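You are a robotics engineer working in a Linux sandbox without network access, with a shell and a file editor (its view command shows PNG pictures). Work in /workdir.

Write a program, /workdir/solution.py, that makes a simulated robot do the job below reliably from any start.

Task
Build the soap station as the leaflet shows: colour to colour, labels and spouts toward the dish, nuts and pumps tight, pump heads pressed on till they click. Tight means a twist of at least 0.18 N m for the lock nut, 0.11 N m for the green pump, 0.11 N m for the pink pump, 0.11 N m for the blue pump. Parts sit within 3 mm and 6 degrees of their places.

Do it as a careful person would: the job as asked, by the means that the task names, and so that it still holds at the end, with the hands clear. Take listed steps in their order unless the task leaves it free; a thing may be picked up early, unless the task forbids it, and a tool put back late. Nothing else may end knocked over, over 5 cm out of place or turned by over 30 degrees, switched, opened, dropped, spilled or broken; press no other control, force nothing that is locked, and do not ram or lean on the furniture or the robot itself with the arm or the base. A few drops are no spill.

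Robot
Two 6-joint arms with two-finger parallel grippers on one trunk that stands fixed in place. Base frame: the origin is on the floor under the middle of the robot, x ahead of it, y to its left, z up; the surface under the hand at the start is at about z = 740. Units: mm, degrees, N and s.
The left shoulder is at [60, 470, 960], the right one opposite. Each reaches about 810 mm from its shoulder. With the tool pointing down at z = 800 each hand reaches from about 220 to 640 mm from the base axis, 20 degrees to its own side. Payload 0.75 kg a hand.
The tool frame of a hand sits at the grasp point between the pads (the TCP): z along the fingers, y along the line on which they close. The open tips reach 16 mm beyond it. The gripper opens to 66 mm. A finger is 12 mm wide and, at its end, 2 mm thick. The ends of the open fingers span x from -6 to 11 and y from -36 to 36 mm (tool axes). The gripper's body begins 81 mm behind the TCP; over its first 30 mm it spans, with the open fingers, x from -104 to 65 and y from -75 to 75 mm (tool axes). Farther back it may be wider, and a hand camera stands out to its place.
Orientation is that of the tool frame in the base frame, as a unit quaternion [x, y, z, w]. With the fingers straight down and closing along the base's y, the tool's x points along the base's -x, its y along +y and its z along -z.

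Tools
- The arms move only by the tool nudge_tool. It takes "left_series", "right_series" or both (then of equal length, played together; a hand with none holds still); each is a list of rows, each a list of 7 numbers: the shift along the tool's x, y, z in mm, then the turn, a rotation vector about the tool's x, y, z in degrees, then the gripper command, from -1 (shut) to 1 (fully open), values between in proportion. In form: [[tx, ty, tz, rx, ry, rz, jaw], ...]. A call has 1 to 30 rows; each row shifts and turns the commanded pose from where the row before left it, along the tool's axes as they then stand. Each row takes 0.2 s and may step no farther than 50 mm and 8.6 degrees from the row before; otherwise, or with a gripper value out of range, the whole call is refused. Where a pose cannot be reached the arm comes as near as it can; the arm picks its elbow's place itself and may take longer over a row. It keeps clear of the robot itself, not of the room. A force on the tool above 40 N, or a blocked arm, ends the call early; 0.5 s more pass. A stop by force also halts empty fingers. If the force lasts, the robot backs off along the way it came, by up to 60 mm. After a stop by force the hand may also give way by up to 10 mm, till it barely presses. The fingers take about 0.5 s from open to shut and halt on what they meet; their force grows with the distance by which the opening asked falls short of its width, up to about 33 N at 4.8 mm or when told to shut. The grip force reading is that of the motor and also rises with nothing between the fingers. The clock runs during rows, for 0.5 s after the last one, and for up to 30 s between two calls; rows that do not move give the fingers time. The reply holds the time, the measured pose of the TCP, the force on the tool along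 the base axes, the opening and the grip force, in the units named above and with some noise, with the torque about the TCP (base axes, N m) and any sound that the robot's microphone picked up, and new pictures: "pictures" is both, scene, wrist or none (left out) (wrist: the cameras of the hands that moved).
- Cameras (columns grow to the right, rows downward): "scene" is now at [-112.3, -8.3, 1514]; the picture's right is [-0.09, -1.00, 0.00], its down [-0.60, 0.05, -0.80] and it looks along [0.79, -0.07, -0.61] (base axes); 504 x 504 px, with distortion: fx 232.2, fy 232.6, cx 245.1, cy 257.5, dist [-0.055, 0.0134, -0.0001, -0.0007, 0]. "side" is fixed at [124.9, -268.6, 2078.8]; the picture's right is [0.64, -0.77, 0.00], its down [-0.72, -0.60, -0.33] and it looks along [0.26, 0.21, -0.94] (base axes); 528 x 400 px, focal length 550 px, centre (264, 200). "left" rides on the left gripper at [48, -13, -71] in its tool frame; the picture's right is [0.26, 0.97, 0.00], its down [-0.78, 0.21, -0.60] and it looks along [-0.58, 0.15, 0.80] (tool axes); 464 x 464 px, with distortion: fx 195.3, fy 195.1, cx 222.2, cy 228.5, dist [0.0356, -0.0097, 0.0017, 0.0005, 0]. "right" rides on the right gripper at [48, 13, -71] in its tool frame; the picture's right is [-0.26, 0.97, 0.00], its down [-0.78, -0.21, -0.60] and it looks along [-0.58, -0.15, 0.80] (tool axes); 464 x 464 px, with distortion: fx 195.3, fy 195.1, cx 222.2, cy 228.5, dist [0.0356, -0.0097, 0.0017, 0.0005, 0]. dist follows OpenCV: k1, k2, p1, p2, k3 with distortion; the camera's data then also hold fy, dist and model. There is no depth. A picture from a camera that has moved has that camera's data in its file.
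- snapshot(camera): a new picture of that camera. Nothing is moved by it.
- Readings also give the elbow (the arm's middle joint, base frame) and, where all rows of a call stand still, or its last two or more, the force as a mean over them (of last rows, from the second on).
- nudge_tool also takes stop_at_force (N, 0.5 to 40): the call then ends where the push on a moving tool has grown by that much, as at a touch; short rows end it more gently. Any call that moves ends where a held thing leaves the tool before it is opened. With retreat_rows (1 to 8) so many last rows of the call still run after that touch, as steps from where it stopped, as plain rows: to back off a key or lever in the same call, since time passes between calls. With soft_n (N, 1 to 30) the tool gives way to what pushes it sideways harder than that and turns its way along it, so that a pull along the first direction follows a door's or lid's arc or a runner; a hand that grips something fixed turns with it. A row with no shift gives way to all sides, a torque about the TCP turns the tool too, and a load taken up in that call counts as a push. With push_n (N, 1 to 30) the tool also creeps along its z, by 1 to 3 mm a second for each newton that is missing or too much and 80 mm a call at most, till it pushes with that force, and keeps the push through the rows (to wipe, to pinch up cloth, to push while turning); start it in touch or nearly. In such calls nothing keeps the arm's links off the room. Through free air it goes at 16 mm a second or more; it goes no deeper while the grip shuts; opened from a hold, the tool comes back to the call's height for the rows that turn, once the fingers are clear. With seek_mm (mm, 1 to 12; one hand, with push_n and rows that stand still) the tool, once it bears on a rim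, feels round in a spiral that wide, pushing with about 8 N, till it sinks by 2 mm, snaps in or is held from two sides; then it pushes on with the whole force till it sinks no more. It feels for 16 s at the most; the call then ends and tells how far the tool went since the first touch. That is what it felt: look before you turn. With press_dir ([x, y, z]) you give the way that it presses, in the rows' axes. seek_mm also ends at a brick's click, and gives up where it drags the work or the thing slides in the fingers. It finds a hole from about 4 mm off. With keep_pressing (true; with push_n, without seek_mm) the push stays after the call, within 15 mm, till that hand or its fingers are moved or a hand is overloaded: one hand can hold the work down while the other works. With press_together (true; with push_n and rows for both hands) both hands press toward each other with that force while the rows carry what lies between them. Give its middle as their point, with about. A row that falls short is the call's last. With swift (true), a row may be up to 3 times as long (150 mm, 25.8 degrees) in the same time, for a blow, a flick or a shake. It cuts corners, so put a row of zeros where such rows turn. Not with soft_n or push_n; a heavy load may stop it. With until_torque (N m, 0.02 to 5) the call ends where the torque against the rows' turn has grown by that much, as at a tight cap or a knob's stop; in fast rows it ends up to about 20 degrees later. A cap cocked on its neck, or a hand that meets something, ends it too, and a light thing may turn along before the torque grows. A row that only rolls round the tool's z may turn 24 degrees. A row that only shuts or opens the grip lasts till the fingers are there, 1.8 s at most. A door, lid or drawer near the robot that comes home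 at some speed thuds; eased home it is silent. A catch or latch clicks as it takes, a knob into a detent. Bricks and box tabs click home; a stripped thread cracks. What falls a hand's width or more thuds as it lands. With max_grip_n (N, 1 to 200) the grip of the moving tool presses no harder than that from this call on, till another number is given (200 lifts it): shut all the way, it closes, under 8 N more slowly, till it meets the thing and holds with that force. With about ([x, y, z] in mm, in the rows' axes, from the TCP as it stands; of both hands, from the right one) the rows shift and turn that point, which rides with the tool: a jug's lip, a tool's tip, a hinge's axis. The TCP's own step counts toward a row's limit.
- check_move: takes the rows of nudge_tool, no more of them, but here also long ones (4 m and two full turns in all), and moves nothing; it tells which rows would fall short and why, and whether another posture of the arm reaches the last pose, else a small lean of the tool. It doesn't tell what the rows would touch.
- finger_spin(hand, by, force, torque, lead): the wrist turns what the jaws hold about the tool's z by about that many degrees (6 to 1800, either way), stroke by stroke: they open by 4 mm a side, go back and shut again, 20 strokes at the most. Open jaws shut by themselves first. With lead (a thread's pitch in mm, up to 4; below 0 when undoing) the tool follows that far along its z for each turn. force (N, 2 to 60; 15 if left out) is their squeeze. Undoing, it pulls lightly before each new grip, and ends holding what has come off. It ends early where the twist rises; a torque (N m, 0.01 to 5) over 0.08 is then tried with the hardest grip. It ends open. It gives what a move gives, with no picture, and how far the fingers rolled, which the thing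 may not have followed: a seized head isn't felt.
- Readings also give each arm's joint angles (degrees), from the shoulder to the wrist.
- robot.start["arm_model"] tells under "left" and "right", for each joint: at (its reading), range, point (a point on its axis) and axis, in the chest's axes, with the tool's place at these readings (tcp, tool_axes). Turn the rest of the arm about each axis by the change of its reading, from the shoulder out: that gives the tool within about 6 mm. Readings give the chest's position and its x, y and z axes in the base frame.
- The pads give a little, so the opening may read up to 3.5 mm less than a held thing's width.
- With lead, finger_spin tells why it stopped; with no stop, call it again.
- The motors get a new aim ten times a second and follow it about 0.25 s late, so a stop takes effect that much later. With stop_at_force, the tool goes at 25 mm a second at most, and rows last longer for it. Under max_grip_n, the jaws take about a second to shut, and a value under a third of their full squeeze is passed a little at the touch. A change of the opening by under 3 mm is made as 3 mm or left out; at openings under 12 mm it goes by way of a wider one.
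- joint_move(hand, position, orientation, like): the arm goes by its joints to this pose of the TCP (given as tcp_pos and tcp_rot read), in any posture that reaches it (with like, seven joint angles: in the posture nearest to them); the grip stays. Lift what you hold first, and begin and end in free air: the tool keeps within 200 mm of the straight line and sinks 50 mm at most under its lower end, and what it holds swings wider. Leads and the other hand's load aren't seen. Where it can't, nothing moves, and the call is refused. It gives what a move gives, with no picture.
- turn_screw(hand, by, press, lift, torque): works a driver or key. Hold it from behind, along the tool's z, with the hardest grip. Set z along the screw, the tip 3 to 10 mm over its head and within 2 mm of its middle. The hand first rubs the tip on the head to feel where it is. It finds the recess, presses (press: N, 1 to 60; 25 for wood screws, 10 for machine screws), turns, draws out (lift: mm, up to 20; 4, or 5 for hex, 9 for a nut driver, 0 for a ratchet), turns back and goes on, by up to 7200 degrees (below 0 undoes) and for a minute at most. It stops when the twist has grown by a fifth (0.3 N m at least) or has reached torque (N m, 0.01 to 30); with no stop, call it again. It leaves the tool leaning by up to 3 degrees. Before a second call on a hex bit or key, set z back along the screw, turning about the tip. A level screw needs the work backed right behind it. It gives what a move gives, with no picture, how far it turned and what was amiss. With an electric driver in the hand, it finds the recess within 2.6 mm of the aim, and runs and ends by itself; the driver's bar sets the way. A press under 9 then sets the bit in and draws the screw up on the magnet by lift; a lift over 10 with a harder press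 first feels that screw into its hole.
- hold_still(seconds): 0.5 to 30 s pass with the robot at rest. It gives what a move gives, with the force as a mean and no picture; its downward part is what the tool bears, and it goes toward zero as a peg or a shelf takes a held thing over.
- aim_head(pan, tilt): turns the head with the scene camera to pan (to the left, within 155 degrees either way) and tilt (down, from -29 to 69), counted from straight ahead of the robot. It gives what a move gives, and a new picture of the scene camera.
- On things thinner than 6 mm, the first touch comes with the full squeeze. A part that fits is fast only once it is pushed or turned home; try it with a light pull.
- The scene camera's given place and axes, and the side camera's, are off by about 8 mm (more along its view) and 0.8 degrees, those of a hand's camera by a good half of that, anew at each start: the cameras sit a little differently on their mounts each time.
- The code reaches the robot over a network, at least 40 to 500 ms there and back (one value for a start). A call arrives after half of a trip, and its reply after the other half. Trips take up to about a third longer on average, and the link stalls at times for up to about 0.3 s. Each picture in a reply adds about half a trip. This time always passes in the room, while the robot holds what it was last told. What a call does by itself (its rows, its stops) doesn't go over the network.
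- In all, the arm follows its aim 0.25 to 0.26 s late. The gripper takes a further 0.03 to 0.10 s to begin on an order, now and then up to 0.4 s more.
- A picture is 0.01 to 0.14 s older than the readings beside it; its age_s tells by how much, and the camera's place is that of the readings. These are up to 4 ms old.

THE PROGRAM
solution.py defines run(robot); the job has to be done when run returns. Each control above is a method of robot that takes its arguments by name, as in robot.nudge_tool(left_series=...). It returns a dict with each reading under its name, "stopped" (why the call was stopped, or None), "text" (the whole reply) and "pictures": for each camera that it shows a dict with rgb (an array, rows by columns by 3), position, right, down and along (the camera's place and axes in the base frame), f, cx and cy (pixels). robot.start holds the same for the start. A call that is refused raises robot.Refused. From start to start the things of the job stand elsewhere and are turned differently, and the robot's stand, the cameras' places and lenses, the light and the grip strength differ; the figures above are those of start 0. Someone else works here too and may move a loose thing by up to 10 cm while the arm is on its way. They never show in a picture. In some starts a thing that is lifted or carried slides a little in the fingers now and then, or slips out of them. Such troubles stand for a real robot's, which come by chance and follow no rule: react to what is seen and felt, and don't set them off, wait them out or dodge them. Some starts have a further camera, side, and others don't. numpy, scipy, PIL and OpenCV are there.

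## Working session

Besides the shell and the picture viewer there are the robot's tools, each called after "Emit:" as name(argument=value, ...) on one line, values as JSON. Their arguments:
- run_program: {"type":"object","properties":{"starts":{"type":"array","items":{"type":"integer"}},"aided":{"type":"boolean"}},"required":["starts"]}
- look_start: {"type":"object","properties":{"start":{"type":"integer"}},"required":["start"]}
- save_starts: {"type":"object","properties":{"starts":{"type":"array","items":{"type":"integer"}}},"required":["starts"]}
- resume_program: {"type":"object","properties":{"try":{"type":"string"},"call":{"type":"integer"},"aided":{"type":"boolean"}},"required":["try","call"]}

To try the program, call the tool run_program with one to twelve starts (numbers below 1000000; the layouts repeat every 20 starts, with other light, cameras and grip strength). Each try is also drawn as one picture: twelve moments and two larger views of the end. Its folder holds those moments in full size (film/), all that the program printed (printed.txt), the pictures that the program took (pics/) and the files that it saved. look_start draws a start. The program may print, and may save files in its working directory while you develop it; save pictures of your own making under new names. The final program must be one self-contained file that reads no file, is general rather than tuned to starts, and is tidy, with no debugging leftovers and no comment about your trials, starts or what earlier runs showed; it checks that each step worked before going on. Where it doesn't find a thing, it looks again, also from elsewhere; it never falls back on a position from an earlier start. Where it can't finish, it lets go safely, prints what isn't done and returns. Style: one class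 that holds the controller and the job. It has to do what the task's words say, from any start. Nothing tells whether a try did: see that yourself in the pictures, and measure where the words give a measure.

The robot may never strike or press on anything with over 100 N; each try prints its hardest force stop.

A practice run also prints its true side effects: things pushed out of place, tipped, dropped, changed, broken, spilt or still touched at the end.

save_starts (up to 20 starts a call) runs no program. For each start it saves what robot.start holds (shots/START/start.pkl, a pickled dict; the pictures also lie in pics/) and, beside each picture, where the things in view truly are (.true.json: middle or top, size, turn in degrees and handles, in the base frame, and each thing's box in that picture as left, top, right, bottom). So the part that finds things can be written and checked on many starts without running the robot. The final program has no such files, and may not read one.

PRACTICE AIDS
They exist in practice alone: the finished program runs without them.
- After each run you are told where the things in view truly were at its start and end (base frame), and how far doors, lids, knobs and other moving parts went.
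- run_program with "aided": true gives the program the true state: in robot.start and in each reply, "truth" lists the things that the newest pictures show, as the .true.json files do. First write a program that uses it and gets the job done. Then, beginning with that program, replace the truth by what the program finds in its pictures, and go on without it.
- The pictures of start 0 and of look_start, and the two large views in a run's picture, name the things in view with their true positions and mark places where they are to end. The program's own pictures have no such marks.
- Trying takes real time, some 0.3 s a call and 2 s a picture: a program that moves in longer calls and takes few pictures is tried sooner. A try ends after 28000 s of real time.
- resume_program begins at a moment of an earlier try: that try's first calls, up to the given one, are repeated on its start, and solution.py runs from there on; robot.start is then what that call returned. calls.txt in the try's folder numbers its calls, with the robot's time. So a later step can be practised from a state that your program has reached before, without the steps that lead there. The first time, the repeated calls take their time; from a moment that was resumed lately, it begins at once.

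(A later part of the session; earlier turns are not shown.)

```bash
cd /workdir && cat tr.py | head -50; for s in 163 168 171; do echo == $s; python tr.py 027_start$s | grep -v "fit " | grep -E "drag|haul|TROUBLE|gripped stand|Stopped|Not done" | cut -c1-200; done
```

```text
import sys,re
run=sys.argv[1]; a=int(sys.argv[2]) if len(sys.argv)>2 else 0; b=int(sys.argv[3]) if len(sys.argv)>3 else 99999; mode=sys.argv[4] if len(sys.argv)>4 else ''
out=[]
for l in open(f'/workdir/runs/{run}/trace.txt'):
    w=l.split()
    if not w: continue
    if not w[0].isdigit(): out.append(l.rstrip()[:160]); continue
    if not a<=int(w[0])<=b or 'stops so far' in l: continue
    t=' '.join(w[2:]); t=re.sub(r'-?\d+\.\d*(e-?\d+)?',lambda m:('%.2f'%float(m[0]) if 'share' in t[:m.start()][-7:] or 'torque' in t or 'twist' in t else '%.1f'%float(m[0])).replace('.0 ',' '),t); t=re.sub(r'-?0\.0\b','0',t).replace('[ ','[').replace(' ]',']'); t=re.sub(r'\.0\b','',t)
    if w[2]=='fit' and (' ok ' in t and 'f' not in mode or 'fingers' in t): continue
    if w[2] in('locate','label') and int(w[0])<30: continue
    if 's' in mode and w[2] not in ('TROUBLE','STOPPED','truth','relay','drag','plan','twist','confirm','REFUSED','cpu','locate'): continue
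    if w[2]=='sunk' and 'v' not in mode: out[-1]+=' >'+t[5:].strip('[]').split()[2]; continue
    if w[2]=='lag' and 'v' not in mode: out[-1]+=' '+t[4:]; continue
    if w[2]=='roll' and 'v' not in mode: out[-1]+=' %s:%s'%(w[3].split('.')[0],w[5][:4]); continue
    out.append(w[0]+' '+t[:150])
print('\n'.join(out))
== 163
26 drag left 40 11.1 12 True [581.5 72 740 0 0 -1.4] [549.6 -25.8 740 0 0 0]
37 gripped stand 11.5 of 11.1 [-2.1 0.3 -1.3 -0.2 -0.2 0.1]
38 hauled 5 0 [0.3 -3.2 -5 -1.5 0.7 0.9] 11.5 [19.1, -9.5, -17.7]
39 hauled 5 0 [13 10 0.9 -1.5 0.9 2.8] 11.9 [-16.1, 14.6, -3.5]
40 hauled 5 0 [12.9 3.5 8.9 -2 0.1 2] 11.5 [-5.8, 7, -1.1]
47 dragged [562.4 -18.1 740 0 0 3]
47 drag left 40 11.1 2 True [562.4 -18.1 740 0 0 3] [549.6 -25.8 740 0 0 0]
55 gripped stand 11.5 of 11.1 [0.1 0 -0.1 -0.6 0 0.1]
56 hauled 5 0 [-0.9 -1.9 -7.6 -0.9 0.8 0.2] 11.5 [22.6, -15.3, -18.5]
57 hauled 8 0 [-0.4 -4.6 -5.1 -2 1.5 1.3] 11.5 [25.2, -17.2, -22.3]
58 hauled 11 0 [-0.7 -8.7 -0.6 -3.4 2.3 2.1] 11.5 [22, -15.1, -24.3]
59 hauled 11 0 [8.1 -3.8 1.2 -3.9 1.9 3.3] 11.5 [8, -3.5, -14.5]
60 hauled 11 0 [6.2 -7.5 11.5 -4.3 1.6 2.7] 11.5 [-9.7, 8.3, -8.2]
67 dragged [553.2 -32.4 740 0 0 2.3]
110 drag left 30 11.1 34 True [553.2 -32.2 739.9 0 0 2.4] [494.6 28.2 740 0 0 90]
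119 gripped stand 11.5 of 11.1 [2.2 0.2 -1.2 -0.2 0.7 0]
120 hauled 5 0 [-2.7 -0.8 -6.8 -0.4 1 0.1] 11.5 [6.5, -3.7, -14.9]
121 hauled 8 0 [-2.5 -4 -5.3 -1.3 1.3 0.9] 11.5 [20.1, -15.6, -18.5]
122 hauled 11 0 [-2.4 -8.2 -0.9 -2.4 1.4 0.8] 11.5 [2.1, -2.2, -2]
129 dragged [550.8 -35.9 739.9 0 0 2.9]
129 drag left 30 11.1 34 True [550.8 -35.9 739.9 0 0 2.9] [494.6 28.2 740 0 0 90]
137 gripped stand 11.5 of 11.1 [0.3 0 -0.4 -0.1 0.1 -0.1]
138 hauled 5 0 [-1.1 -1.8 -7.5 -0.6 0.4 0.2] 11.5 [27.2, -22.2, -17]
139 hauled 8 0 [-1.3 -4.1 -5.1 -1.6 1.2 0.8] 11.5 [25.4, -19.7, -19.2]
140 hauled 11 0 [-0.8 -8.7 0.9 -2.8 1.7 1.2] 11.5 [-0.7, 0.6, -17.7]
141 hauled 11 0 [-69.4 -53.6 -6.6 -1.3 3 -86.7] 11.5 [-18.4, 15.8, 0.9]
148 dragged [549.2 -39.3 739.9 0 0 3.7]
148 drag left 30 11.1 34 True [549.2 -39.3 739.9 0 0 3.7] [494.6 28.2 740 0 0 90]
158 gripped stand 11.5 of 11.1 [-2.4 1.6 -0.4 -0.1 -0.8 -0.2]
159 hauled 5 0 [-1.8 -2.3 -2.4 -0.6 0.7 0.3] 11.5 [-9.7, 7.8, -12]
160 hauled 5 0 [-65.7 -50.2 -7.7 -0.4 0.6 -86.5] 11.5 [-19.3, 17.2, 4.7]
167 dragged [545.9 -36.8 739.8 0 0 3.8]
167 drag left 30 11.1 34 True [545.9 -36.8 739.8 0 0 3.8] [494.6 28.2 740 0 0 90]
178 gripped stand 11.5 of 11.1 [-0.2 0.3 0.2 -0.4 -0.2 -0.1]
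179 hauled 5 0 [-1 -2.5 -7.6 -0.7 0.6 0.4] 11.5 [26.1, -21.5, -15.5]
180 hauled 8 0 [-1.4 -4.9 -5.6 -1.6 1.2 0.7] 11.5 [9.1, -6.1, -17]
181 hauled 11 0 [-0.8 -8.8 -2.3 -2.9 1.4 1.3] 11.5 [21.1, -17.6, -21.7]
182 hauled 11 0 [-71.2 -49.8 -6.8 -1.5 2.8 -85.7] 11.5 [-17.5, 15.4, -0.2]
189 dragged [544.6 -40.3 740 0 0 4.3]
189 drag left 30 11.1 34 True [544.6 -40.3 740 0 0 4.3] [494.6 28.2 740 0 0 90]
198 gripped stand 11.5 of 11.1 [0.7 0.4 -0.6 -0.1 0 0]
199 hauled 5 0 [-2 -0.5 -7.3 -0.1 0.8 0.3] 11.5 [5.6, -3.7, -15.9]
200 hauled 8 0 [-3.2 -3.4 -7.8 -1.3 1.2 0.4] 11.5 [5, -3.6, -0.1]
207 dragged [542.3 -41.5 740 0 0 5.1]
231 TROUBLE the stand cannot be moved
243 TROUBLE the stand cannot be moved
254 TROUBLE the stand cannot be moved
265 TROUBLE the stand cannot be moved
276 TROUBLE the stand cannot be moved
== 168
26 drag left 20 59.7 35 False [597.2 108.7 740 0 0 124] [488.8 81 740 0 0 -90]
36 gripped stand 59.8 of 59.7 [-1.6 0.3 -1.2 -0.5 -0.6 0.1]
37 hauled 5 0 [0.6 1.1 -6.7 0.1 -0.2 -0.1] 59.8 [15.7, -11.2, -8.4]
38 hauled 8 0 [0.9 -1.2 -6.4 -0.1 0 -0.3] 59.8 [-2.2, -0.2, -10]
39 hauled 11 0 [-2.7 -2 -3.4 -0.5 0.6 -0.4] 59.8 [3.6, -2.3, -18.2]
40 hauled 11 0 [-67.8 65.6 -8.4 -0.2 0.5 -94.6] 60.2 [-20.4, 14, 3]
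46 dragged [597.6 109.5 740.1 0 0 124.1]
46 drag left 20 59.7 35 False [597.6 109.5 740.1 0 0 124.1] [488.8 81 740 0 0 -90]
54 gripped stand 59.8 of 59.7 [1.6 0.2 0.5 0.1 0.1 0.4]
55 hauled 5 0 [3.8 0.9 -6.7 0.2 -1.1 0.1] 59.8 [-2.4, 2.6, -14.9]
56 hauled 8 0 [1.6 -2.2 -4.2 -0.2 -0.5 0.2] 59.8 [8.8, -6.7, -16.3]
57 hauled 8 0 [-67.4 60.9 -7.8 -0.7 -0.3 -94.4] 60.2 [-21.5, 14.7, 4.3]
63 dragged [594.5 113.2 740.4 0 0 124.8]
63 drag left 20 59.7 35 False [594.5 113.2 740.4 0 0 124.8] [488.8 81 740 0 0 -90]
71 gripped stand 59.8 of 59.7 [-1 0.6 -0.3 -0.3 -0.3 0.2]
72 hauled 5 0 [0.9 1.2 -7.4 0.1 -0.4 0.3] 59.8 [9.8, -6, -10.8]
73 hauled 8 0 [1 -1 -6.8 -0.3 -0.2 0.1] 59.8 [-0.4, -0.4, -10.8]
74 hauled 11 0 [-2.4 -3.1 -4.2 -0.8 0.5 -0.3] 59.8 [8.7, -5.5, -20.1]
75 hauled 11 0 [-69.6 61.9 -7.7 -0.2 0.4 -93.7] 59.8 [-16.7, 11.9, 1.9]
81 dragged [594.7 116.2 740.2 0 0 124.6]
81 drag left 20 59.7 35 False [594.7 116.2 740.2 0 0 124.6] [488.8 81 740 0 0 -90]
91 gripped stand 59.8 of 59.7 [-0.3 0.8 0.9 -0.2 0.2 -0.2]
92 hauled 5 0 [0.3 1.2 -7.6 0 -0.2 -0.2] 59.8 [6.4, -2.9, -10.9]
93 hauled 8 0 [1.2 -0.4 -7 -0.1 -0.2 -0.2] 59.8 [4.7, -3.3, -11.7]
94 hauled 11 0 [-2.9 -1.6 -5 -0.6 0.6 -0.2] 59.8 [17.1, -11.2, -14.1]
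95 hauled 11 0 [-69 58.1 -7.9 -0.1 0.7 -94.3] 60.2 [-21.2, 13.9, 4.5]
101 dragged [595.3 115.9 740.1 0 0 125.2]
101 drag left 20 59.7 35 False [595.3 115.9 740.1 0 0 125.2] [488.8 81 740 0 0 -90]
109 gripped stand 59.8 of 59.7 [-0.5 0.7 0.7 -0.2 -0.5 -0.4]
110 hauled 5 0 [1.2 1.3 -7.3 -0.1 -0.4 -0.5] 59.8 [5.6, -3.6, -15.1]
111 hauled 8 0 [0.3 -0.5 -6.2 -0.4 -0.2 -0.4] 59.8 [2.5, -1.6, -16.6]
112 hauled 11 0 [-1.1 -1.5 -4.8 -0.5 0.1 -0.2] 59.8 [9.9, -6.8, -19.2]
113 hauled 11 0 [-70.3 59.3 -7.8 -0.3 0.1 -93.6] 59.8 [-20.5, 12.3, 2.3]
119 dragged [593.3 118.6 740.1 0 0 125.7]
119 drag left 20 59.7 35 False [593.3 118.6 740.1 0 0 125.7] [488.8 81 740 0 0 -90]
128 gripped stand 59.8 of 59.7 [-3 1.1 -1 -0.2 -1 -0.2]
129 hauled 5 0 [0.6 0.2 -5.3 -0.1 -0.4 -0.1] 59.8 [11.8, -7.8, -14.2]
130 hauled 8 0 [0.4 0.1 -6.8 -0.4 -0.1 -0.1] 59.8 [0.2, -0.3, -16.9]
131 hauled 11 0 [-2 -1.9 -3.6 -0.7 0.3 -0.5] 59.8 [4, -3.5, -17.7]
132 hauled 11 0 [-70.1 55.4 -8.1 -0.6 0.1 -93.4] 59.8 [-19.8, 12.4, 4.5]
138 dragged [590.8 121.4 740.2 0 0 126]
138 drag left 20 59.7 33 False [590.8 121.4 740.2 0 0 126] [488.8 81 740 0 0 -90]
146 gripped stand 59.8 of 59.7 [-0.7 0.1 -0.6 -0.2 -0.4 0]
147 hauled 5 0 [1.7 1 -7.3 0 -0.6 0] 59.8 [1.3, -0.8, -15.6]
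148 hauled 8 0 [0.1 -1.6 -6 -0.3 -0.1 -0.1] 59.8 [7.1, -4.7, -16.3]
149 hauled 11 0 [-1.9 -3.6 -3 -0.9 0.1 -0.2] 59.8 [-3.2, 1.4, -18.5]
150 hauled 11 0 [-73.2 51.4 -7.7 -0.4 0.6 -91.5] 59.8 [-17.2, 13.1, 2.7]
156 dragged [592.3 123.8 740.1 0 0 126]
156 drag left 20 59.7 35 False [592.3 123.8 740.1 0 0 126] [488.8 81 740 0 0 -90]
163 gripped stand 59.8 of 59.7 [0.7 -0.1 0.7 -0.2 -0.3 0.1]
164 hauled 5 0 [1.1 0.5 -7.3 0.1 -0.3 -0.1] 59.8 [-2, 0.8, -14.5]
165 hauled 8 0 [0.4 -0.7 -6.2 -0.4 -0.1 -0.2] 59.8 [2.9, -1.9, -16.9]
166 hauled 11 0 [-1.9 -1.6 -5.2 -0.6 0.4 -0.4] 59.8 [6.8, -4, -19.9]
167 hauled 11 0 [-72.6 51.8 -7.7 -0.1 0.7 -93.4] 59.8 [-18.3, 12, 3.4]
173 dragged [593 124.4 740.2 0 0 125.9]
173 drag left 20 59.7 35 False [593 124.4 740.2 0 0 125.9] [488.8 81 740 0 0 -90]
184 gripped stand 59.8 of 59.7 [-2 0.4 0.3 0.1 -0.4 0.1]
185 hauled 5 0 [1.6 -0.1 -6.8 -0.2 -0.3 0.2] 59.8 [7.1, -4.8, -9.9]
186 hauled 8 0 [-0.2 -3.4 -5.6 -0.7 0.1 -0.1] 59.8 [3.4, -2.6, -11.1]
187 hauled 11 0 [-2 -2.7 -4.2 -0.7 0.5 0] 59.8 [6, -4.4, -19.9]
188 hauled 11 0 [-74.1 51.6 -7.8 -0.1 1 -92.6] 59.8 [-18.2, 11.5, 2.2]
194 dragged [593.9 125.9 740.2 0 0 125.8]
194 drag left 20 59.7 35 False [593.9 125.9 740.2 0 0 125.8] [488.8 81 740 0 0 -90]
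201 gripped stand 59.8 of 59.7 [0.2 0 -0.2 0.4 0 -0.1]
202 hauled 5 0 [1.8 0.8 -6.9 0.2 -0.5 -0.1] 59.8 [-2.3, 0.4, -13.6]
203 hauled 8 0 [1.1 -1.9 -4.8 -0.3 -0.3 0] 59.8 [3.6, -2, -15.9]
204 hauled 8 0 [-71.4 43.9 -7.8 -0.5 -0.1 -93] 59.8 [-19.9, 11.6, 3.7]
210 dragged [586.2 131.5 740.2 0 0 126.5]
212 TROUBLE the dish is not where it was
240 drag left 30 11.1 46 False [586.2 131.4 740.2 0 0 126.5] [543.8 26.9 740 0 0 0]
248 gripped stand 11.5 of 11.1 [0.2 0.3 1 0.2 -0.3 -0.2]
249 hauled 5 0 [0.2 -1.1 -6 -1.8 -0.8 -0.8] 11.5 [16.7, -15.9, -16.6]
250 hauled 8 0 [-1.2 -6 -2.6 -3.4 -1.1 -1.9] 11.5 [21.2, -23.9, -20.2]
251 hauled 8 0 [44.8 92 -5.2 -1.3 -5.2 125.8] 11.5 [-2.4, 0.6, -0.5]
257 dragged [583.7 133.9 740.1 -0.1 -0.1 126.4]
257 drag left 30 11.1 46 False [583.7 133.9 740.1 -0.1 -0.1 126.4] [543.8 26.9 740 0 0 0]
266 gripped stand 11.5 of 11.1 [0.4 -0.3 -0.1 -0.3 0.2 0.2]
267 hauled 5 0 [-0.2 -3.5 -3.7 -1.3 -0.5 -1] 11.5 [-2.3, 1.6, -14.5]
269 hauled 5 0 [-5 35 16.7 -3 0.6 2.3] 0 [5.3, -1.5, 0.1]
273 dragged [546.6 85.5 740 -0.1 -0.1 21.6]
273 drag left 30 11.1 9 True [546.6 85.5 740 -0.1 -0.1 21.6] [543.8 26.9 740 0 0 0]
281 gripped stand 11.5 of 11.1 [1.1 0.4 0.2 0.1 -0.3 -0.4]
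282 hauled 5 0 [-0.8 0.9 -7.1 0.4 0.3 0.1] 11.5 [0.3, -1, -15.3]
283 hauled 8 0 [0.3 0.2 -6.1 -0.1 0.3 0.7] 11.5 [6.8, -4.2, -17.6]
284 hauled 11 0 [0.6 -3.3 -2.7 -1.1 0.7 1.2] 11.5 [0.5, -0.8, -18.8]
285 hauled 11 0 [13 19.5 28.3 -4.5 -1.1 14.5] 0 [3.1, -1.1, -0.5]
292 dragged [550.5 83.2 740 0 0 21.6]
292 drag left 30 11.1 9 True [550.5 83.2 740 0 0 21.6] [543.8 26.9 740 0 0 0]
299 gripped stand 11.5 of 11.1 [-0.4 0.2 0.1 0 -0.7 0]
300 hauled 5 0 [-0.5 -0.1 -6.6 -0.2 0.4 -0.1] 11.5 [3.8, -2.8, -16.5]
301 hauled 8 0 [-0.9 -1.5 -5.3 -0.5 0.6 0.4] 11.5 [4.1, -2, -19.7]
302 hauled 11 0 [0.2 -4.2 -3.2 -1.1 0.7 1] 11.5 [15.3, -8.6, -21.7]
303 hauled 11 0 [4.8 -9.2 12.7 -3.8 0.6 1.8] 11.5 [-17.5, 11.3, -4.8]
304 hauled 11 0 [4.2 -11.3 16.3 -4 0.7 1.8] 11.5 [-15.3, 9.7, -2]
310 dragged [549.6 22.3 740.1 0 -0.1 2.5]
367 drag left 30 11.1 39 True [549.3 22.5 740 -0.1 0 2.5] [488.8 126 740 0 0 90]
375 gripped stand 11.5 of 11.1 [0.3 0.1 -0.5 -0.3 -0.2 0]
376 hauled 5 0 [-0.3 -1.1 -7.1 -0.6 0.4 0.4] 11.5 [22.8, -14, -17.3]
377 hauled 8 0 [-0.7 -5.2 -3.3 -1.8 1.1 1.1] 11.5 [20.1, -12.5, -19]
378 hauled 8 0 [-104 -58.2 -6.6 -1 1.8 -87.4] 11.5 [-14.8, 10.6, 1.2]
384 dragged [547.7 22.7 740 0 0 2.9]
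384 drag left 30 11.1 39 True [547.7 22.7 740 0 0 2.9] [488.8 126 740 0 0 90]
392 gripped stand 11.5 of 11.1 [1.6 -0.2 -0.3 -0.1 0 -0.3]
393 hauled 5 0 [-0.8 -1.7 -6.7 -0.6 0.5 0.4] 11.5 [14.7, -9.1, -15.6]
394 hauled 8 0 [-2 -3.3 -4.6 -1.4 1.4 1.1] 11.5 [6.1, -3.2, -15.5]
395 hauled 8 0 [-100.1 -55.9 -6.8 -1.1 2.3 -87.6] 11.5 [-11.2, 7.7, 1.4]
401 dragged [545.5 26.1 740 0 0 2.7]
401 drag left 30 11.1 39 True [545.5 26.1 740 0 0 2.7] [488.8 126 740 0 0 90]
410 gripped stand 11.5 of 11.1 [-0.4 0.5 -1 -0.3 -0.1 0.1]
411 hauled 5 0 [-0.7 -1.5 -7.4 -0.7 0.5 0.4] 11.5 [21.3, -14.8, -17.3]
412 hauled 8 0 [-1.5 -4 -3.7 -1.4 1.4 1.2] 11.5 [5.8, -2.6, -18.5]
413 hauled 8 0 [-98.1 -54.1 -7.1 -0.8 1.8 -87.7] 11.5 [-12.7, 10, 1.7]
419 dragged [543.7 28.1 740 0 0 2.9]
419 drag left 30 11.1 39 True [543.7 28.1 740 0 0 2.9] [488.8 126 740 0 0 90]
428 gripped stand 11.5 of 11.1 [0.5 -0.1 -0.1 0 -0.1 0]
429 hauled 5 0 [-1.2 -0.7 -6.6 -0.4 0.9 0.5] 11.5 [12.9, -8.9, -17.4]
430 hauled 8 0 [-1 -4.2 -4.2 -1.3 1.2 1.1] 11.5 [20.9, -12.7, -18.6]
431 hauled 8 0 [-96.5 -52.2 -7.5 -0.4 1.8 -87] 11.5 [-7.6, 5.8, 1.6]
437 dragged [541.6 30.2 740 0 0 3]
437 drag left 30 11.1 39 True [541.6 30.2 740 0 0 3] [488.8 126 740 0 0 90]
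445 gripped stand 11.5 of 11.1 [-0.8 0 0.1 0 -0.3 0]
446 hauled 5 0 [-0.7 -1 -6.5 -0.5 0.5 0.4] 11.5 [12.7, -9.6, -11.5]
447 hauled 8 0 [-0.4 -4.7 -2.5 -1.6 1.1 1.1] 11.5 [0.2, 0.6, -17.3]
448 hauled 8 0 [-93.7 -52.8 -6.8 -1.3 1.8 -87.4] 11.5 [-7.7, 5.7, 1.8]
454 dragged [541.8 33.5 740 0 0 2.4]
475 TROUBLE the stand cannot be moved
485 TROUBLE the stand cannot be moved
494 TROUBLE the stand cannot be moved
504 TROUBLE the stand cannot be moved
514 TROUBLE the stand cannot be moved
== 171
33 drag left -30 11.1 28 False [574.4 82 740 0 0 -89.3] [553.1 14.3 740 0 0 0]
42 gripped stand 11.5 of 11.1 [-0.4 0.1 0.6 0.3 -0.2 0.3]
43 hauled 5 0 [-1.3 -1.6 -7.5 -0.4 0.2 0.2] 11.4 [2.9, -1.9, -9.1]
44 hauled 8 0 [-0.1 0.1 -6.4 0.4 0.1 -0.2] 11.4 [22.4, -18.5, -18.6]
45 hauled 11 0 [0.5 1.2 -5.8 0.5 -0.2 -0.4] 11.4 [9.4, -8.6, -18.4]
46 hauled 11 0 [66.3 -14.9 -8 0.4 0 -77.3] 11.5 [-18.3, 14, 2.3]
52 dragged [573.6 84.5 740 0 0 -89.1]
52 drag left -30 11.1 28 False [573.6 84.5 740 0 0 -89.1] [553.1 14.3 740 0 0 0]
60 gripped stand 11.4 of 11.1 [-1.6 0.1 1.6 -0.1 0.7 -0.3]
61 hauled 5 0 [-0.9 -1.4 -7.8 -0.4 0.2 -0.1] 11.4 [17.9, -15.5, -8.1]
62 hauled 8 0 [-0.5 -0.5 -7.2 -0.1 0.1 -0.1] 11.4 [4.5, -3.4, -10.2]
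63 hauled 11 0 [0.5 1.6 -4.5 0.4 0.1 -0.2] 11.4 [11.4, -9.5, -17.3]
64 hauled 11 0 [64.9 -12.3 -8 0.3 0.1 -77] 11.5 [-20.8, 15.2, 4.5]
70 dragged [571.6 87.6 740 0 0 -88.7]
70 drag left -30 11.1 28 False [571.6 87.6 740 0 0 -88.7] [553.1 14.3 740 0 0 0]
80 gripped stand 11.4 of 11.1 [1.1 0.9 1.7 -0.2 0.1 -0.4]
81 hauled 5 0 [-1 -0.6 -7.9 -0.4 0.1 0.2] 11.4 [16.5, -14, -10.3]
82 hauled 8 0 [-0.9 -0.6 -7.6 -0.4 0.1 0.2] 11.4 [11.2, -8.3, -10.1]
83 hauled 11 0 [-0.5 0.3 -6.4 0.1 0.4 -0.2] 11.4 [11.2, -8.3, -13]
84 hauled 11 0 [59.8 -9.8 -8.1 0.3 0.1 -76.8] 11.5 [-18.5, 15.6, 3.9]
90 dragged [567.6 91.2 740 0 0 -88.5]
90 drag left -30 11.1 27 False [567.6 91.2 740 0 0 -88.5] [553.1 14.3 740 0 0 0]
98 gripped stand 11.4 of 11.1 [2.2 0.2 -1.7 -0.1 0.2 0]
99 hauled 5 0 [-0.8 -0.3 -7.8 -0.1 0.1 0] 11.4 [17.8, -14.5, -10.7]
100 hauled 8 0 [0.3 0.8 -4.6 0.1 0.1 0] 11.4 [19.6, -15.2, -16.6]
101 hauled 8 0 [55 -6.3 -7.6 -0.2 0.2 -76.1] 11.5 [-18.5, 14.2, 2.8]
107 dragged [563.8 94.5 740 0 0 -88]
107 drag left -30 11.1 26 False [563.8 94.5 740 0 0 -88] [553.1 14.3 740 0 0 0]
115 gripped stand 11.4 of 11.1 [-0.1 0.4 -1.6 -0.5 0.3 0.1]
116 hauled 5 0 [-0.9 -0.7 -7.7 -0.5 0.2 0] 11.4 [18.3, -16, -15.9]
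117 hauled 8 0 [-1.5 -1.4 -7.9 -0.6 0.4 0.2] 11.5 [9.9, -8.5, -16]
118 hauled 11 0 [-0.2 0.1 -6.6 0.1 0.4 -0.1] 11.4 [13.5, -10.7, -18.7]
119 hauled 11 0 [52.1 -4.6 -8.1 0.2 0.4 -75.4] 11.5 [-17.6, 12.8, 3.7]
125 dragged [561.8 96.4 740 0 0 -87.7]
125 drag left -30 11.1 26 False [561.8 96.4 740 0 0 -87.7] [553.1 14.3 740 0 0 0]
133 gripped stand 11.4 of 11.1 [-0.3 0.2 0.6 -0.3 0.5 -0.1]
134 hauled 5 0 [-0.4 -0.6 -7.9 -0.2 0.2 0.3] 11.5 [11, -11, -9.5]
135 hauled 8 0 [-0.1 -0.3 -7.5 -0.2 0.2 0] 11.4 [11.6, -10.3, -11.9]
136 hauled 11 0 [0.4 1.4 -6.7 0.2 0.2 0] 11.4 [7.7, -7.6, -12]
137 hauled 11 0 [49.4 -3.5 -8.1 0.3 -0.1 -75.3] 11.5 [-18.4, 13.5, 4.7]
143 dragged [559.9 97.3 740.4 -0.1 0 -88]
143 drag left -30 11.1 25 False [559.9 97.3 740.4 -0.1 0 -88] [553.1 14.3 740 0 0 0]
150 gripped stand 11.4 of 11.1 [-0.3 0.1 -0.2 0 -0.2 0]
151 hauled 5 0 [-0.8 -0.9 -8 -0.1 0.3 0.1] 11.5 [17.1, -14.2, -16.4]
152 hauled 8 0 [-1.4 -1.7 -7.4 -0.5 0.4 0.4] 11.5 [3.4, -4.1, -16.8]
153 hauled 11 0 [-0.6 0.1 -6 0 0.3 0.1] 11.4 [10.6, -8.7, -19]
154 hauled 11 0 [47.5 -1.1 -7.9 0.3 0.3 -75.1] 11.5 [-18.1, 14.1, 2.8]
160 dragged [557.8 101.2 740.1 0 0 -87.5]
160 drag left -30 11.1 25 False [557.8 101.2 740.1 0 0 -87.5] [553.1 14.3 740 0 0 0]
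168 gripped stand 11.4 of 11.1 [0.1 0.3 -0.7 -0.3 0.1 0.1]
169 hauled 5 0 [-0.4 -0.4 -8 -0.1 0.2 0.1] 11.4 [17.7, -14.7, -16.7]
170 hauled 8 0 [-0.7 -0.7 -8 -0.1 0.3 0.3] 11.5 [9.7, -9.9, -18.4]
171 hauled 11 0 [-0.3 0.1 -7.1 0.1 0.3 -0.1] 11.4 [10.6, -9.1, -20.1]
172 hauled 11 0 [44 0.7 -7.9 0.3 0.1 -75] 11.5 [-17.5, 12.1, 3.2]
178 dragged [554.1 104.2 740.1 0 0 -86.9]
178 drag left -30 11.1 24 False [554.1 104.2 740.1 0 0 -86.9] [553.1 14.3 740 0 0 0]
190 gripped stand 11.4 of 11.1 [1 0.5 -0.5 0.4 -0.1 0.3]
191 hauled 5 0 [-1.4 -2.7 -7.7 -0.6 0.2 0.4] 11.4 [9.5, -8, -15.7]
192 hauled 8 0 [-1.4 -1.7 -6.5 -0.3 0.4 0.1] 11.5 [4.9, -5.8, -16.9]
193 hauled 11 0 [-0.3 0.4 -4.7 0.1 0.4 -0.1] 11.5 [12.1, -10.6, -20.6]
194 hauled 11 0 [38.2 4.4 -7.9 0.3 0.1 -74.1] 11.5 [-16.7, 12.5, 2.7]
200 dragged [550.1 108.4 740.1 0 0 -86.2]
200 drag left -30 11.1 24 False [550.1 108.4 740.1 0 0 -86.2] [553.1 14.3 740 0 0 0]
211 gripped stand 11.4 of 11.1 [0.5 0.3 -0.1 0.1 0.4 0]
212 hauled 5 0 [-0.8 -1.4 -7.8 -0.2 0.3 0.1] 11.4 [1, -0.3, -15.3]
213 hauled 8 0 [0 -0.1 -6.9 0 0.1 -0.1] 11.4 [7.4, -6.4, -19.1]
214 hauled 11 0 [0.8 1.7 -5.8 0.6 0.1 -0.3] 11.4 [13.2, -11.4, -19.2]
215 hauled 11 0 [32.4 6.8 -8.1 0.5 0 -73.7] 11.5 [-17.7, 12.5, 3.7]
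221 dragged [547.2 110.5 740 0 0 -85.9]
221 TROUBLE the dish cannot be moved to a better place
232 drag left 20 59.7 34 False [547.2 110.5 740 0 0 -85.9] [553.1 14.3 740 0 0 0]
243 gripped stand 59.8 of 59.7 [0.6 -0.3 -0.8 -0.2 -0.1 0.1]
244 hauled 5 0 [0.5 -1.1 -7.5 -0.7 -0.4 0.5] 59.8 [25.7, -13.2, -16.6]
245 hauled 8 0 [6.7 -4.6 -2.3 -1.5 -1.6 0.5] 59.8 [23.7, -13, -18]
246 hauled 8 0 [-12.2 82.7 -7 -2.4 0.2 -85.2] 59.8 [-22.1, 11.7, 1]
252 dragged [540.8 105.3 740 0 0 -85.4]
252 drag left 20 59.7 37 False [540.8 105.3 740 0 0 -85.4] [553.1 14.3 740 0 0 0]
260 gripped stand 59.8 of 59.7 [2 0.4 3 0.1 0.4 -0.3]
261 hauled 5 0 [-0.1 -3.6 -5.8 -1.4 -0.4 0.5] 59.8 [-8.4, 4.3, -8.8]
262 hauled 8 0 [8 -5.1 0.8 -1.7 -1.8 0.4] 59.8 [-8.8, 5.1, -14.7]
263 hauled 8 0 [-18.4 76.8 -7.5 -2.8 0.2 -84.7] 60 [-20.6, 13.1, 2.2]
269 dragged [532.6 100.2 740 0 0 -84.7]
269 drag left 20 59.7 36 False [532.6 100.2 740 0 0 -84.7] [553.1 14.3 740 0 0 0]
280 gripped stand 59.8 of 59.7 [0.8 -0.3 -0.3 -0.2 0 -0.1]
281 hauled 5 0 [1.1 -2 -7 -1 -0.3 0.7] 59.8 [-1.9, 1.5, -14.1]
282 hauled 8 0 [6.5 -4.5 -6 -1.6 -1.5 1.1] 59.8 [19.2, -10.7, -17.4]
283 hauled 11 0 [10.9 -6.6 -1.6 -2.4 -2.5 1.3] 59.8 [16.9, -9.5, -18.5]
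284 hauled 11 0 [-26.5 68.7 -5.9 -3.6 0.2 -83.5] 60 [-22.5, 12.8, 1.6]
290 dragged [525.5 91.2 740 0 0 -83.4]
290 drag left 20 59.7 33 False [525.5 91.2 740 0 0 -83.4] [553.1 14.3 740 0 0 0]
303 gripped stand 59.8 of 59.7 [-0.9 0.7 0.6 -0.1 -0.1 -0.1]
304 hauled 5 0 [0.8 -5.4 -5 -1.5 -0.2 0] 59.8 [-8.5, 5, -7.6]
305 hauled 5 0 [-7.4 17.8 12.1 -0.9 -1.2 -0.2] 0 [-3.7, 4.4, 0.3]
309 dragged [534.3 53.3 740 0 0 -9.3]
309 drag left -40 11.1 6 True [534.3 53.3 740 0 0 -9.3] [553.1 14.3 740 0 0 0]
318 gripped stand 11.4 of 11.1 [-0.8 0.3 0.4 0.5 0.1 0.1]
319 hauled 5 0 [0.4 -3 -6.6 -1.2 0.3 1] 11.5 [19.7, -9.2, -18.7]
320 hauled 8 0 [0.2 -8.4 -2.4 -3 1.4 2] 11.4 [9.6, -4.8, -19.5]
321 hauled 8 0 [-1.5 -8.2 2.1 -2.7 1.7 1.4] 11.4 [-18.2, 11.8, -5]
322 hauled 8 0 [1.6 -7.3 4.7 -2.5 1.1 1.9] 11.4 [-11.3, 6.3, -2.9]
328 dragged [554.9 9.7 740 0 0 1.7]
386 drag left 30 11.1 37 True [554.5 9.2 739.9 0 0 1.6] [498.1 77.3 740 0 0 90]
394 gripped stand 11.4 of 11.1 [0.4 0.2 -1.3 0.1 0.2 -0.1]
395 hauled 5 0 [-0.6 -3.2 -3.2 -0.8 0.7 0.5] 11.4 [1.2, -0.8, -15.4]
396 hauled 5 0 [-66.5 -53.3 -7.3 -0.5 0.8 -88.2] 11.5 [-15.3, 12.8, 2.1]
402 dragged [552.4 11 739.9 0 0 1.8]
402 drag left 30 11.1 37 True [552.4 11 739.9 0 0 1.8] [498.1 77.3 740 0 0 90]
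410 gripped stand 11.4 of 11.1 [-1.3 0.3 -0.9 -0.2 -0.4 0]
411 hauled 5 0 [-1.4 -1.4 -7.6 -0.7 0.8 0.5] 11.5 [19.3, -13, -16.9]
412 hauled 8 0 [-1.4 -4.4 -3.1 -1.6 1.5 1.1] 11.5 [0.2, 1.6, -16]
413 hauled 8 0 [-65.5 -50.6 -7.5 -0.4 1.7 -88] 11.5 [-18, 15, 3.7]
419 dragged [549.7 11.6 740 0 0 2.4]
419 drag left 30 11.1 36 True [549.7 11.6 740 0 0 2.4] [498.1 77.3 740 0 0 90]
427 gripped stand 11.4 of 11.1 [-0.1 0.5 0.7 -0.3 0.1 -0.2]
428 hauled 5 0 [-1.1 -1.2 -7.3 -0.5 0.5 0.1] 11.5 [14.6, -10.2, -10.7]
429 hauled 8 0 [-1.8 -4.5 -5.5 -1.6 1.4 1] 11.5 [21.4, -14.9, -18.4]
430 hauled 11 0 [-1.1 -7 -2.8 -2.5 1.6 1.6] 11.4 [17.6, -10.8, -22.4]
431 hauled 11 0 [-70.4 -50.2 -6.6 -1.2 2.8 -86.4] 11.5 [-10, 8.2, -0.5]
437 dragged [548.2 8.8 740.1 0 0 3.4]
437 drag left 30 11.1 36 True [548.2 8.8 740.1 0 0 3.4] [498.1 77.3 740 0 0 90]
448 gripped stand 11.4 of 11.1 [0.5 0.2 0.5 0.1 0.3 0.1]
449 hauled 5 0 [-0.8 -1.4 -6.3 -0.5 0.5 0.4] 11.4 [6.8, -4.8, -11.4]
450 hauled 8 0 [-0.2 -5.3 -3.1 -1.8 1 1.2] 11.4 [7.5, -6.3, -17.4]
451 hauled 8 0 [-67.9 -47 -6.8 -0.8 1.6 -86.3] 11.5 [-16.7, 13.1, 4.6]
457 dragged [546.5 9.1 740 0 0 3.9]
457 drag left 30 11.1 36 True [546.5 9.1 740 0 0 3.9] [498.1 77.3 740 0 0 90]
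465 gripped stand 11.4 of 11.1 [-0.3 0.1 -0.8 -0.1 0.2 -0.2]
466 hauled 5 0 [-1 -1.3 -7.5 -0.6 0.6 0.3] 11.4 [20.5, -12.8, -16.3]
467 hauled 8 0 [-0.7 -4.5 -4.9 -1.5 0.9 1.1] 11.4 [9, -4.5, -20.1]
468 hauled 8 0 [-68 -45.5 -7 -0.6 1.4 -85.7] 11.5 [-18.3, 15.8, 4.1]
474 dragged [544.8 8.5 739.9 0 0 4.7]
496 TROUBLE the stand cannot be moved
506 TROUBLE the stand cannot be moved
515 TROUBLE the stand cannot be moved
525 TROUBLE the stand cannot be moved
534 TROUBLE the stand cannot be moved
```

```bash
cd /workdir && for s in 161 162 164 166 170 176 179; do echo == $s; python tr.py 027_start$s | grep -v "fit " | grep -E "drag|haul|TROUBLE|gripped stand|Stopped|Not done|relay|stuck" | cut -c1-200; done
```

```text
== 161
26 drag left 10 59.7 32 True [406.5 55.4 740 0 0 -34.5] [358.5 49.4 740 0 0 90]
36 gripped stand 59.8 of 59.7 [-0.9 0.2 -0.6 0.2 0 0]
37 hauled 5 0 [-3.2 0 -7.5 -0.2 0.8 0.1] 59.8 [5.5, -7.2, -18.1]
38 hauled 8 0 [-2.4 -1.6 -6.6 -0.6 0.7 0.4] 59.8 [7, -7.8, -19.3]
39 hauled 11 0 [-1 -2.3 -5.8 -0.6 0.4 0.8] 59.8 [5.5, -5.9, -21.9]
41 hauled 11 0 [3.3 -6.5 3.9 -1.6 -1 -0.6] 60.1 [-7.4, 15.9, -8.1]
42 hauled 11 0 [2.8 -6.4 3.3 -1.6 -0.9 -0.7] 60.1 [-1.3, 2.3, -6.9]
48 dragged [363.2 51 739.9 0 0 88]
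== 162
73 drag left 10 59.7 29 True [481.4 81.8 740 0 0 12.8] [408.5 82.8 740 0 0 90]
83 gripped stand 59.8 of 59.7 [-0.4 -0.3 -2.1 0.1 0.4 0.2]
84 hauled 5 0 [-1 2.6 -7.5 0.7 0.3 -0.2] 59.8 [-0.3, -0.4, -17.1]
85 hauled 8 0 [0 1.1 -6.3 0.3 0.1 -0.2] 59.8 [-0.3, -0.8, -17.9]
86 hauled 11 0 [1.7 -0.9 -5.1 -0.1 -0.4 -0.3] 59.8 [7.3, -5.9, -20.4]
87 hauled 11 0 [8.1 -12.2 -6.4 -1.5 -1.9 -0.3] 59.8 [20.6, -22.8, -20.4]
88 hauled 11 0 [5.2 -8.1 1 -1.3 -1.7 -0.7] 59.8 [9.1, -10.1, -4.7]
94 dragged [415.9 88.1 739.9 0 0 89.4]
275 TROUBLE the nut 1 is not where it was
635 relay blue pump 2.9 left -90 [520.9 400 759 -61.3 74 61.3]
== 164
26 drag left 10 59.7 38 True [444.6 142.4 740 0 0 25.7] [369 124.9 740 0 0 -90]
34 gripped stand 59.7 of 59.7 [-0.3 -0.3 -0.8 -0.1 0.1 0]
35 hauled 5 0 [-0.9 2.1 -7.8 0.7 -0.1 -0.1] 59.7 [3.4, -2.9, -18.3]
36 hauled 8 0 [2.4 2.6 -7 0.6 -0.1 -0.1] 59.7 [4.4, -3.7, -19.2]
37 hauled 11 0 [1.1 0.5 -5.2 0.3 -0.5 0] 59.7 [1.5, -0.9, -20.3]
39 hauled 11 0 [4.3 -5.3 -4.2 -1.7 -0.5 1.5] 59.7 [11.8, -11.3, -19.3]
40 hauled 11 0 [5 -3.8 1.1 -1.2 -0.7 1.7] 59.7 [-4.2, 2.6, -3.6]
46 dragged [365.9 120 740 0 0.1 -88.3]
259 TROUBLE the nut 2 is not where it was
== 166
32 drag left 10 59.7 33 True [474.9 125.4 740 0 0 87.1] [450 62.1 740 0 0 0]
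42 gripped stand 60 of 59.7 [-0.1 0.5 -0.7 -0.1 -0.1 -0.1]
43 hauled 5 0 [0.4 2.8 -7.7 0.7 -0.2 -0.1] 60 [3.1, -1.3, -17.8]
44 hauled 8 0 [0.7 3.3 -7.3 0.7 -0.2 0] 60 [0.8, -0.4, -19.5]
45 hauled 11 0 [-1 1 -6 0.2 0.2 0] 60 [4.1, -4, -20.3]
47 hauled 11 0 [-8.4 -8.5 4.4 -1.8 1.7 0.1] 60 [-18.4, 17.1, -9.5]
48 hauled 11 0 [-5.1 -7.1 3.4 -1.9 1.4 0.6] 60 [-11.8, 10.6, -6.6]
54 dragged [444.9 55 739.9 0 0 0.7]
110 drag left 10 59.7 35 True [442.8 54.3 739.9 0 0.1 0.2] [412 125.2 740 0 0 90]
118 gripped stand 60 of 59.7 [-0.2 0 -0.4 -0.4 0.1 0.2]
119 hauled 5 0 [-1.6 1.6 -7.3 0.5 0.3 0.1] 60 [3.6, -2.4, -17.3]
120 hauled 8 0 [-2.1 1.2 -6.3 0.5 0.5 -0.1] 60 [4.8, -5.6, -16.1]
121 hauled 11 0 [-0.4 0.5 -5.6 0.2 0.1 -0.1] 60 [0.9, -1.4, -19.5]
123 hauled 11 0 [3.7 -5.7 0.9 -1 -1.3 -1.1] 60 [-9.9, 12.1, -9.8]
124 hauled 11 0 [2.4 -6.8 3.6 -1.4 -1.1 -1] 60 [1.2, -0.2, -6.5]
130 dragged [418.5 127.9 739.9 0 0 89.2]
246 TROUBLE the blue bottle does not go in
254 relay blue bottle 0.4 left 0 [507.7 408 744 0 0 162.6]
316 TROUBLE the right arm was stopped: stopped in row 3 (right hand): the force on the tool passed its limit at 40 N (the readings are from after the stop
320 TROUBLE the right arm was stopped: stopped in row 3 (right hand): the force on the tool passed its limit at 40 N (the readings are from after the stop
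324 TROUBLE the right arm was stopped: stopped in row 3 (right hand): the force on the tool passed its limit at 40 N (the readings are from after the stop
327 TROUBLE the right arm was stopped: stopped in row 6 (right hand): the held thing left the tool; the commanded pose is now the measured one
363 stuck bar
363 TROUBLE the bar cannot be moved to a better place
382 TROUBLE the bar cannot be moved to a better place
== 170
316 TROUBLE the nut 2 is not in the fingers
332 relay nut 2 6.4 left -40 [437.1 377.8 744 0 0 -143.8]
396 TROUBLE the left arm was stopped: stopped in row 4 (left hand): the force on the tool passed its limit at 40 N (the readings are from after the stop);
== 176
39 drag left 10 59.7 28 True [423.2 101.9 740 0 0 -17.7] [359.6 124.3 740 0 0 -90]
46 gripped stand 59.8 of 59.7 [-0.2 0.2 -0.2 0.1 0.1 0.5]
47 hauled 5 0 [-2.8 0.6 -7.8 0.1 0.8 0.2] 59.8 [1.3, -1.3, -17.7]
48 hauled 8 0 [-4 -1.4 -7.3 0 1.1 0.1] 59.8 [-0.1, 0.1, -19.3]
49 hauled 11 0 [-1.1 -2.5 -5.9 -0.4 0.3 0.1] 59.8 [3.7, -5.9, -20.8]
50 hauled 11 0 [5.8 -5.5 -3.2 -1.5 -0.6 0.9] 59.8 [11.4, -10.2, -19.7]
51 hauled 11 0 [5 -5.9 1.7 -1.2 -0.8 0.8] 59.8 [-7.4, 5.1, -6.1]
57 dragged [354.1 120.3 740 0 0 -89.8]
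219 TROUBLE the bar is not where it was
557 relay blue pump 2.5 left -90 [481.2 424.7 759 -60.4 74.5 60.4]
== 179
26 drag left 20 59.7 27 True [445 38.5 740 -0.1 0.1 -172.3] [350.5 54 740 0 0 90]
39 gripped stand 59.7 of 59.7 [0.8 0.7 -1.2 0 0 0.1]
40 hauled 5 0 [0.2 -3.4 -6.5 -1.5 0.6 -0.8] 59.7 [-1, 2, -15.5]
41 hauled 8 0 [-8.5 -5.1 -1.4 -1.8 2 -0.8] 59.7 [4.6, -6.9, -15.5]
42 hauled 8 0 [-5.5 -98.9 -7.2 -2.6 -0.6 95] 60 [-11.1, 16.5, 0.6]
48 dragged [448.3 46.3 740 -0.1 0 -173.2]
48 drag left 20 59.7 27 True [448.3 46.3 740 -0.1 0 -173.2] [350.5 54 740 0 0 90]
61 gripped stand 59.7 of 59.7 [-2 -1 -0.6 0.2 0 -0.3]
62 hauled 5 0 [-0.4 -2.6 -6.5 -1.1 0.4 -0.8] 59.7 [2, -1.7, -9.7]
63 hauled 8 0 [-5.1 -4.9 -3.7 -1.8 1.3 -1.1] 59.7 [-2.2, 2.5, -16]
64 hauled 8 0 [-0.1 -5.1 -2 -0.3 0.3 0.7] 60.9 [7.7, -10.5, -17.4]
65 hauled 8 0 [-0.2 -5.1 5.9 -0.3 0.6 0.8] 60.9 [-1.6, 7, 8.4]
71 dragged [356.4 51.8 739.9 0 0 95.5]
534 relay green pump 6.4 left 80 [505 342.3 759 -32.9 85.6 32.9]
535 TROUBLE the green pump is not where it was
545 TROUBLE the green pump cannot be moved to a better place
555 TROUBLE the green pump cannot be moved to a better place
564 TROUBLE the green pump cannot be moved to a better place
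573 TROUBLE the green pump cannot be moved to a better place
```

```bash
cd /workdir && python tr.py 027_start166 225 385 | grep -v "fit " | cut -c1-180; cat q6.py jt.py; python q6.py 027_start166 305 328
```

```text
from dev import *
import sys
def taus(h,r):
    q=inverse(SH[h],tcp(r,h)); m=adjoint(inv(shift(*tcp(r,h)[:3,3])))@jacobian(SH[h],q)
    return q,-(m.T@np.r_[r[h+'_force'],np.array(r[h+'_ft_torque'])*1000*RAD])/RAD/1000
if __name__=='__main__':
  L=getlog(sys.argv[1])
  for c in range(int(sys.argv[2]),int(sys.argv[3])+1):
    n,a,r=L.calls[c-1]
    for h in SH:
        if h+'_series' in a:
            q,t=taus(h,r); print(c,len(a[h+'_series']),q.round(0),t.round(2),round(norm(r[h+'_force'])),'STOP'*bool(r['stopped']))
from dev import *
import sys
def joints(run,hyp=1):
    L=getlog(run); out=[]; cmd={h:tcp(L.start,h) for h in SH}; q={h:inverse(SH[h],cmd[h]) for h in SH}
    for h in SH:
        if hyp: cmd[h]=forward(SH[h],q[h]-sag(q[h]))
        if hyp==2: cmd[h][:3,:3]=np.diag([-1,1,-1])
    for i,(n,a,r) in enumerate(L.calls):
        if not isinstance(r,dict) or n!='nudge_tool': continue
        for h in SH:
            if h+'_series' not in a: continue
            a0=inverse(SH[h],cmd[h])
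            for row in a[h+'_series']: cmd[h]=cmd[h]@twist(np.array(row[:6]))
            q1=inverse(SH[h],tcp(r,h)); a1=inverse(SH[h],cmd[h])
            out.append(Record(call=i+1,h=h,q=q1,dq=q1-q[h],da=a1-a0,gap=a1-q1,stopped=r['stopped'],rows=len(a[h+'_series']),opts=[k for k in a if k not in('pictures',h+'_series')],f=r[h+'_force'])); q[h]=q1
            if r['stopped'] or 'seek_mm' in a: cmd[h]=tcp(r,h)
    return out
if __name__=='__main__':
    for o in joints(sys.argv[1]):
        if int(sys.argv[2])<=o.call<=int(sys.argv[3]): print(o.call,o.h[0],'da',o.da.round(2),'dq',o.dq.round(2),'gap',o.gap.round(2),np.round(o.f))
    print(o.q)
305 6 [ 55.  62.  38.  21.  57. 135.] [ 0.58  4.45  4.18 -0.35  1.97 -0.03] 11 
306 6 [ 55.  62.  39.  21.  56. 135.] [-0.25  3.22  1.85 -0.44  0.24 -0.07] 5 
307 6 [ 55.  62.  39.  20.  56. 135.] [ 0.11  2.76  1.21 -0.22 -0.15 -0.05] 5 
308 6 [ 55.  62.  39.  21.  55. 135.] [-0.13  5.11  5.45 -0.74  2.8  -0.03] 15 
309 6 [ 55.  62.  39.  21.  55. 134.] [ 0.05  4.09  4.   -0.49  1.94 -0.05] 11 
310 2 [ 55.  62.  41.  22.  53. 133.] [0.26 0.39 0.17 0.09 0.03 0.03] 1 STOP
311 4 [ 55.  62.  40.  22.  53. 133.] [ 0.72 -3.7  -1.78  0.46  0.    0.04] 6 
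312 2 [ 54.  62.  43.  25.  48. 128.] [ 0.38  2.22  2.65 -0.33  1.47  0.04] 7 STOP
313 4 [ 54.  61.  44.  25.  48. 128.] [ 1.5  -1.17  2.7   0.06  2.58  0.07] 20 
314 8 [ 55.  65.  34.  20.  57. 134.] [-0.54  2.87 -2.02  0.   -3.47  0.38] 23 
315 5 [ 55.  64.  34.  19.  58. 135.] [ 0.13 -8.17 -3.15  0.55  0.75 -0.02] 17 
316 3 [ 55.  63.  35.  19.  59. 136.] [-1.12 -3.14 -5.57  0.16 -4.12  0.  ] 22 STOP
317 4 [  8.  -9. 106.   4.  83.   8.] [-0.2   0.18  1.44 -0.2   0.73  0.03] 4 
318 4 [ 55.  63.  34.  19.  59. 136.] [-0.24 -4.22 -2.35  0.18 -0.59  0.09] 6 
319 8 [ 55.  63.  29.  17.  66. 139.] [  1.73 -11.38  -4.72   1.18   0.94  -0.14] 22 
320 30 [ 55.  63.  30.  17.  67. 137.] [-0.76 -2.16 -3.4   0.23 -2.71  0.38] 14 STOP
321 4 [  8.  -9. 106.   4.  83.   8.] [ 0.05  0.22  0.37  0.05  0.   -0.01] 1 
322 4 [ 55.  63.  30.  17.  67. 138.] [ 0.69 -5.91 -3.3   0.64 -0.66  0.07] 9 
323 8 [ 55.  64.  18.  15.  77. 142.] [ -1.59 -10.86 -10.34   0.47  -6.8   -0.04] 35 
324 29 [ 53.  65.  22.  15.  77. 139.] [-1.05 -7.66 -8.27  0.49 -5.72  0.03] 30 STOP
325 4 [  8.  -9. 106.   4.  83.   8.] [-0.1  -0.08 -0.03 -0.08 -0.04  0.01] 0 
326 4 [ 54.  65.  22.  15.  76. 139.] [-0.11 -8.27 -4.18  0.75 -0.11  0.03] 14 
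327 8 [ 54.  67.   3.  15.  88. 143.] [-0.33  0.78 -0.18 -0.16 -1.08  0.06] 7 STOP
328 4 [  8.  -9. 106.   4.  83.   8.] [-0.19 -0.2  -0.07 -0.17  0.03 -0.01] 1 Traceback (most recent call last):
  File "/workdir/tr.py", line 13, in <module>
    if w[2]=='sunk' and 'v' not in mode: out[-1]+=' >'+t[5:].strip('[]').split()[2]; continue
                                         ~~~^^^^
IndexError: list index out of range
```

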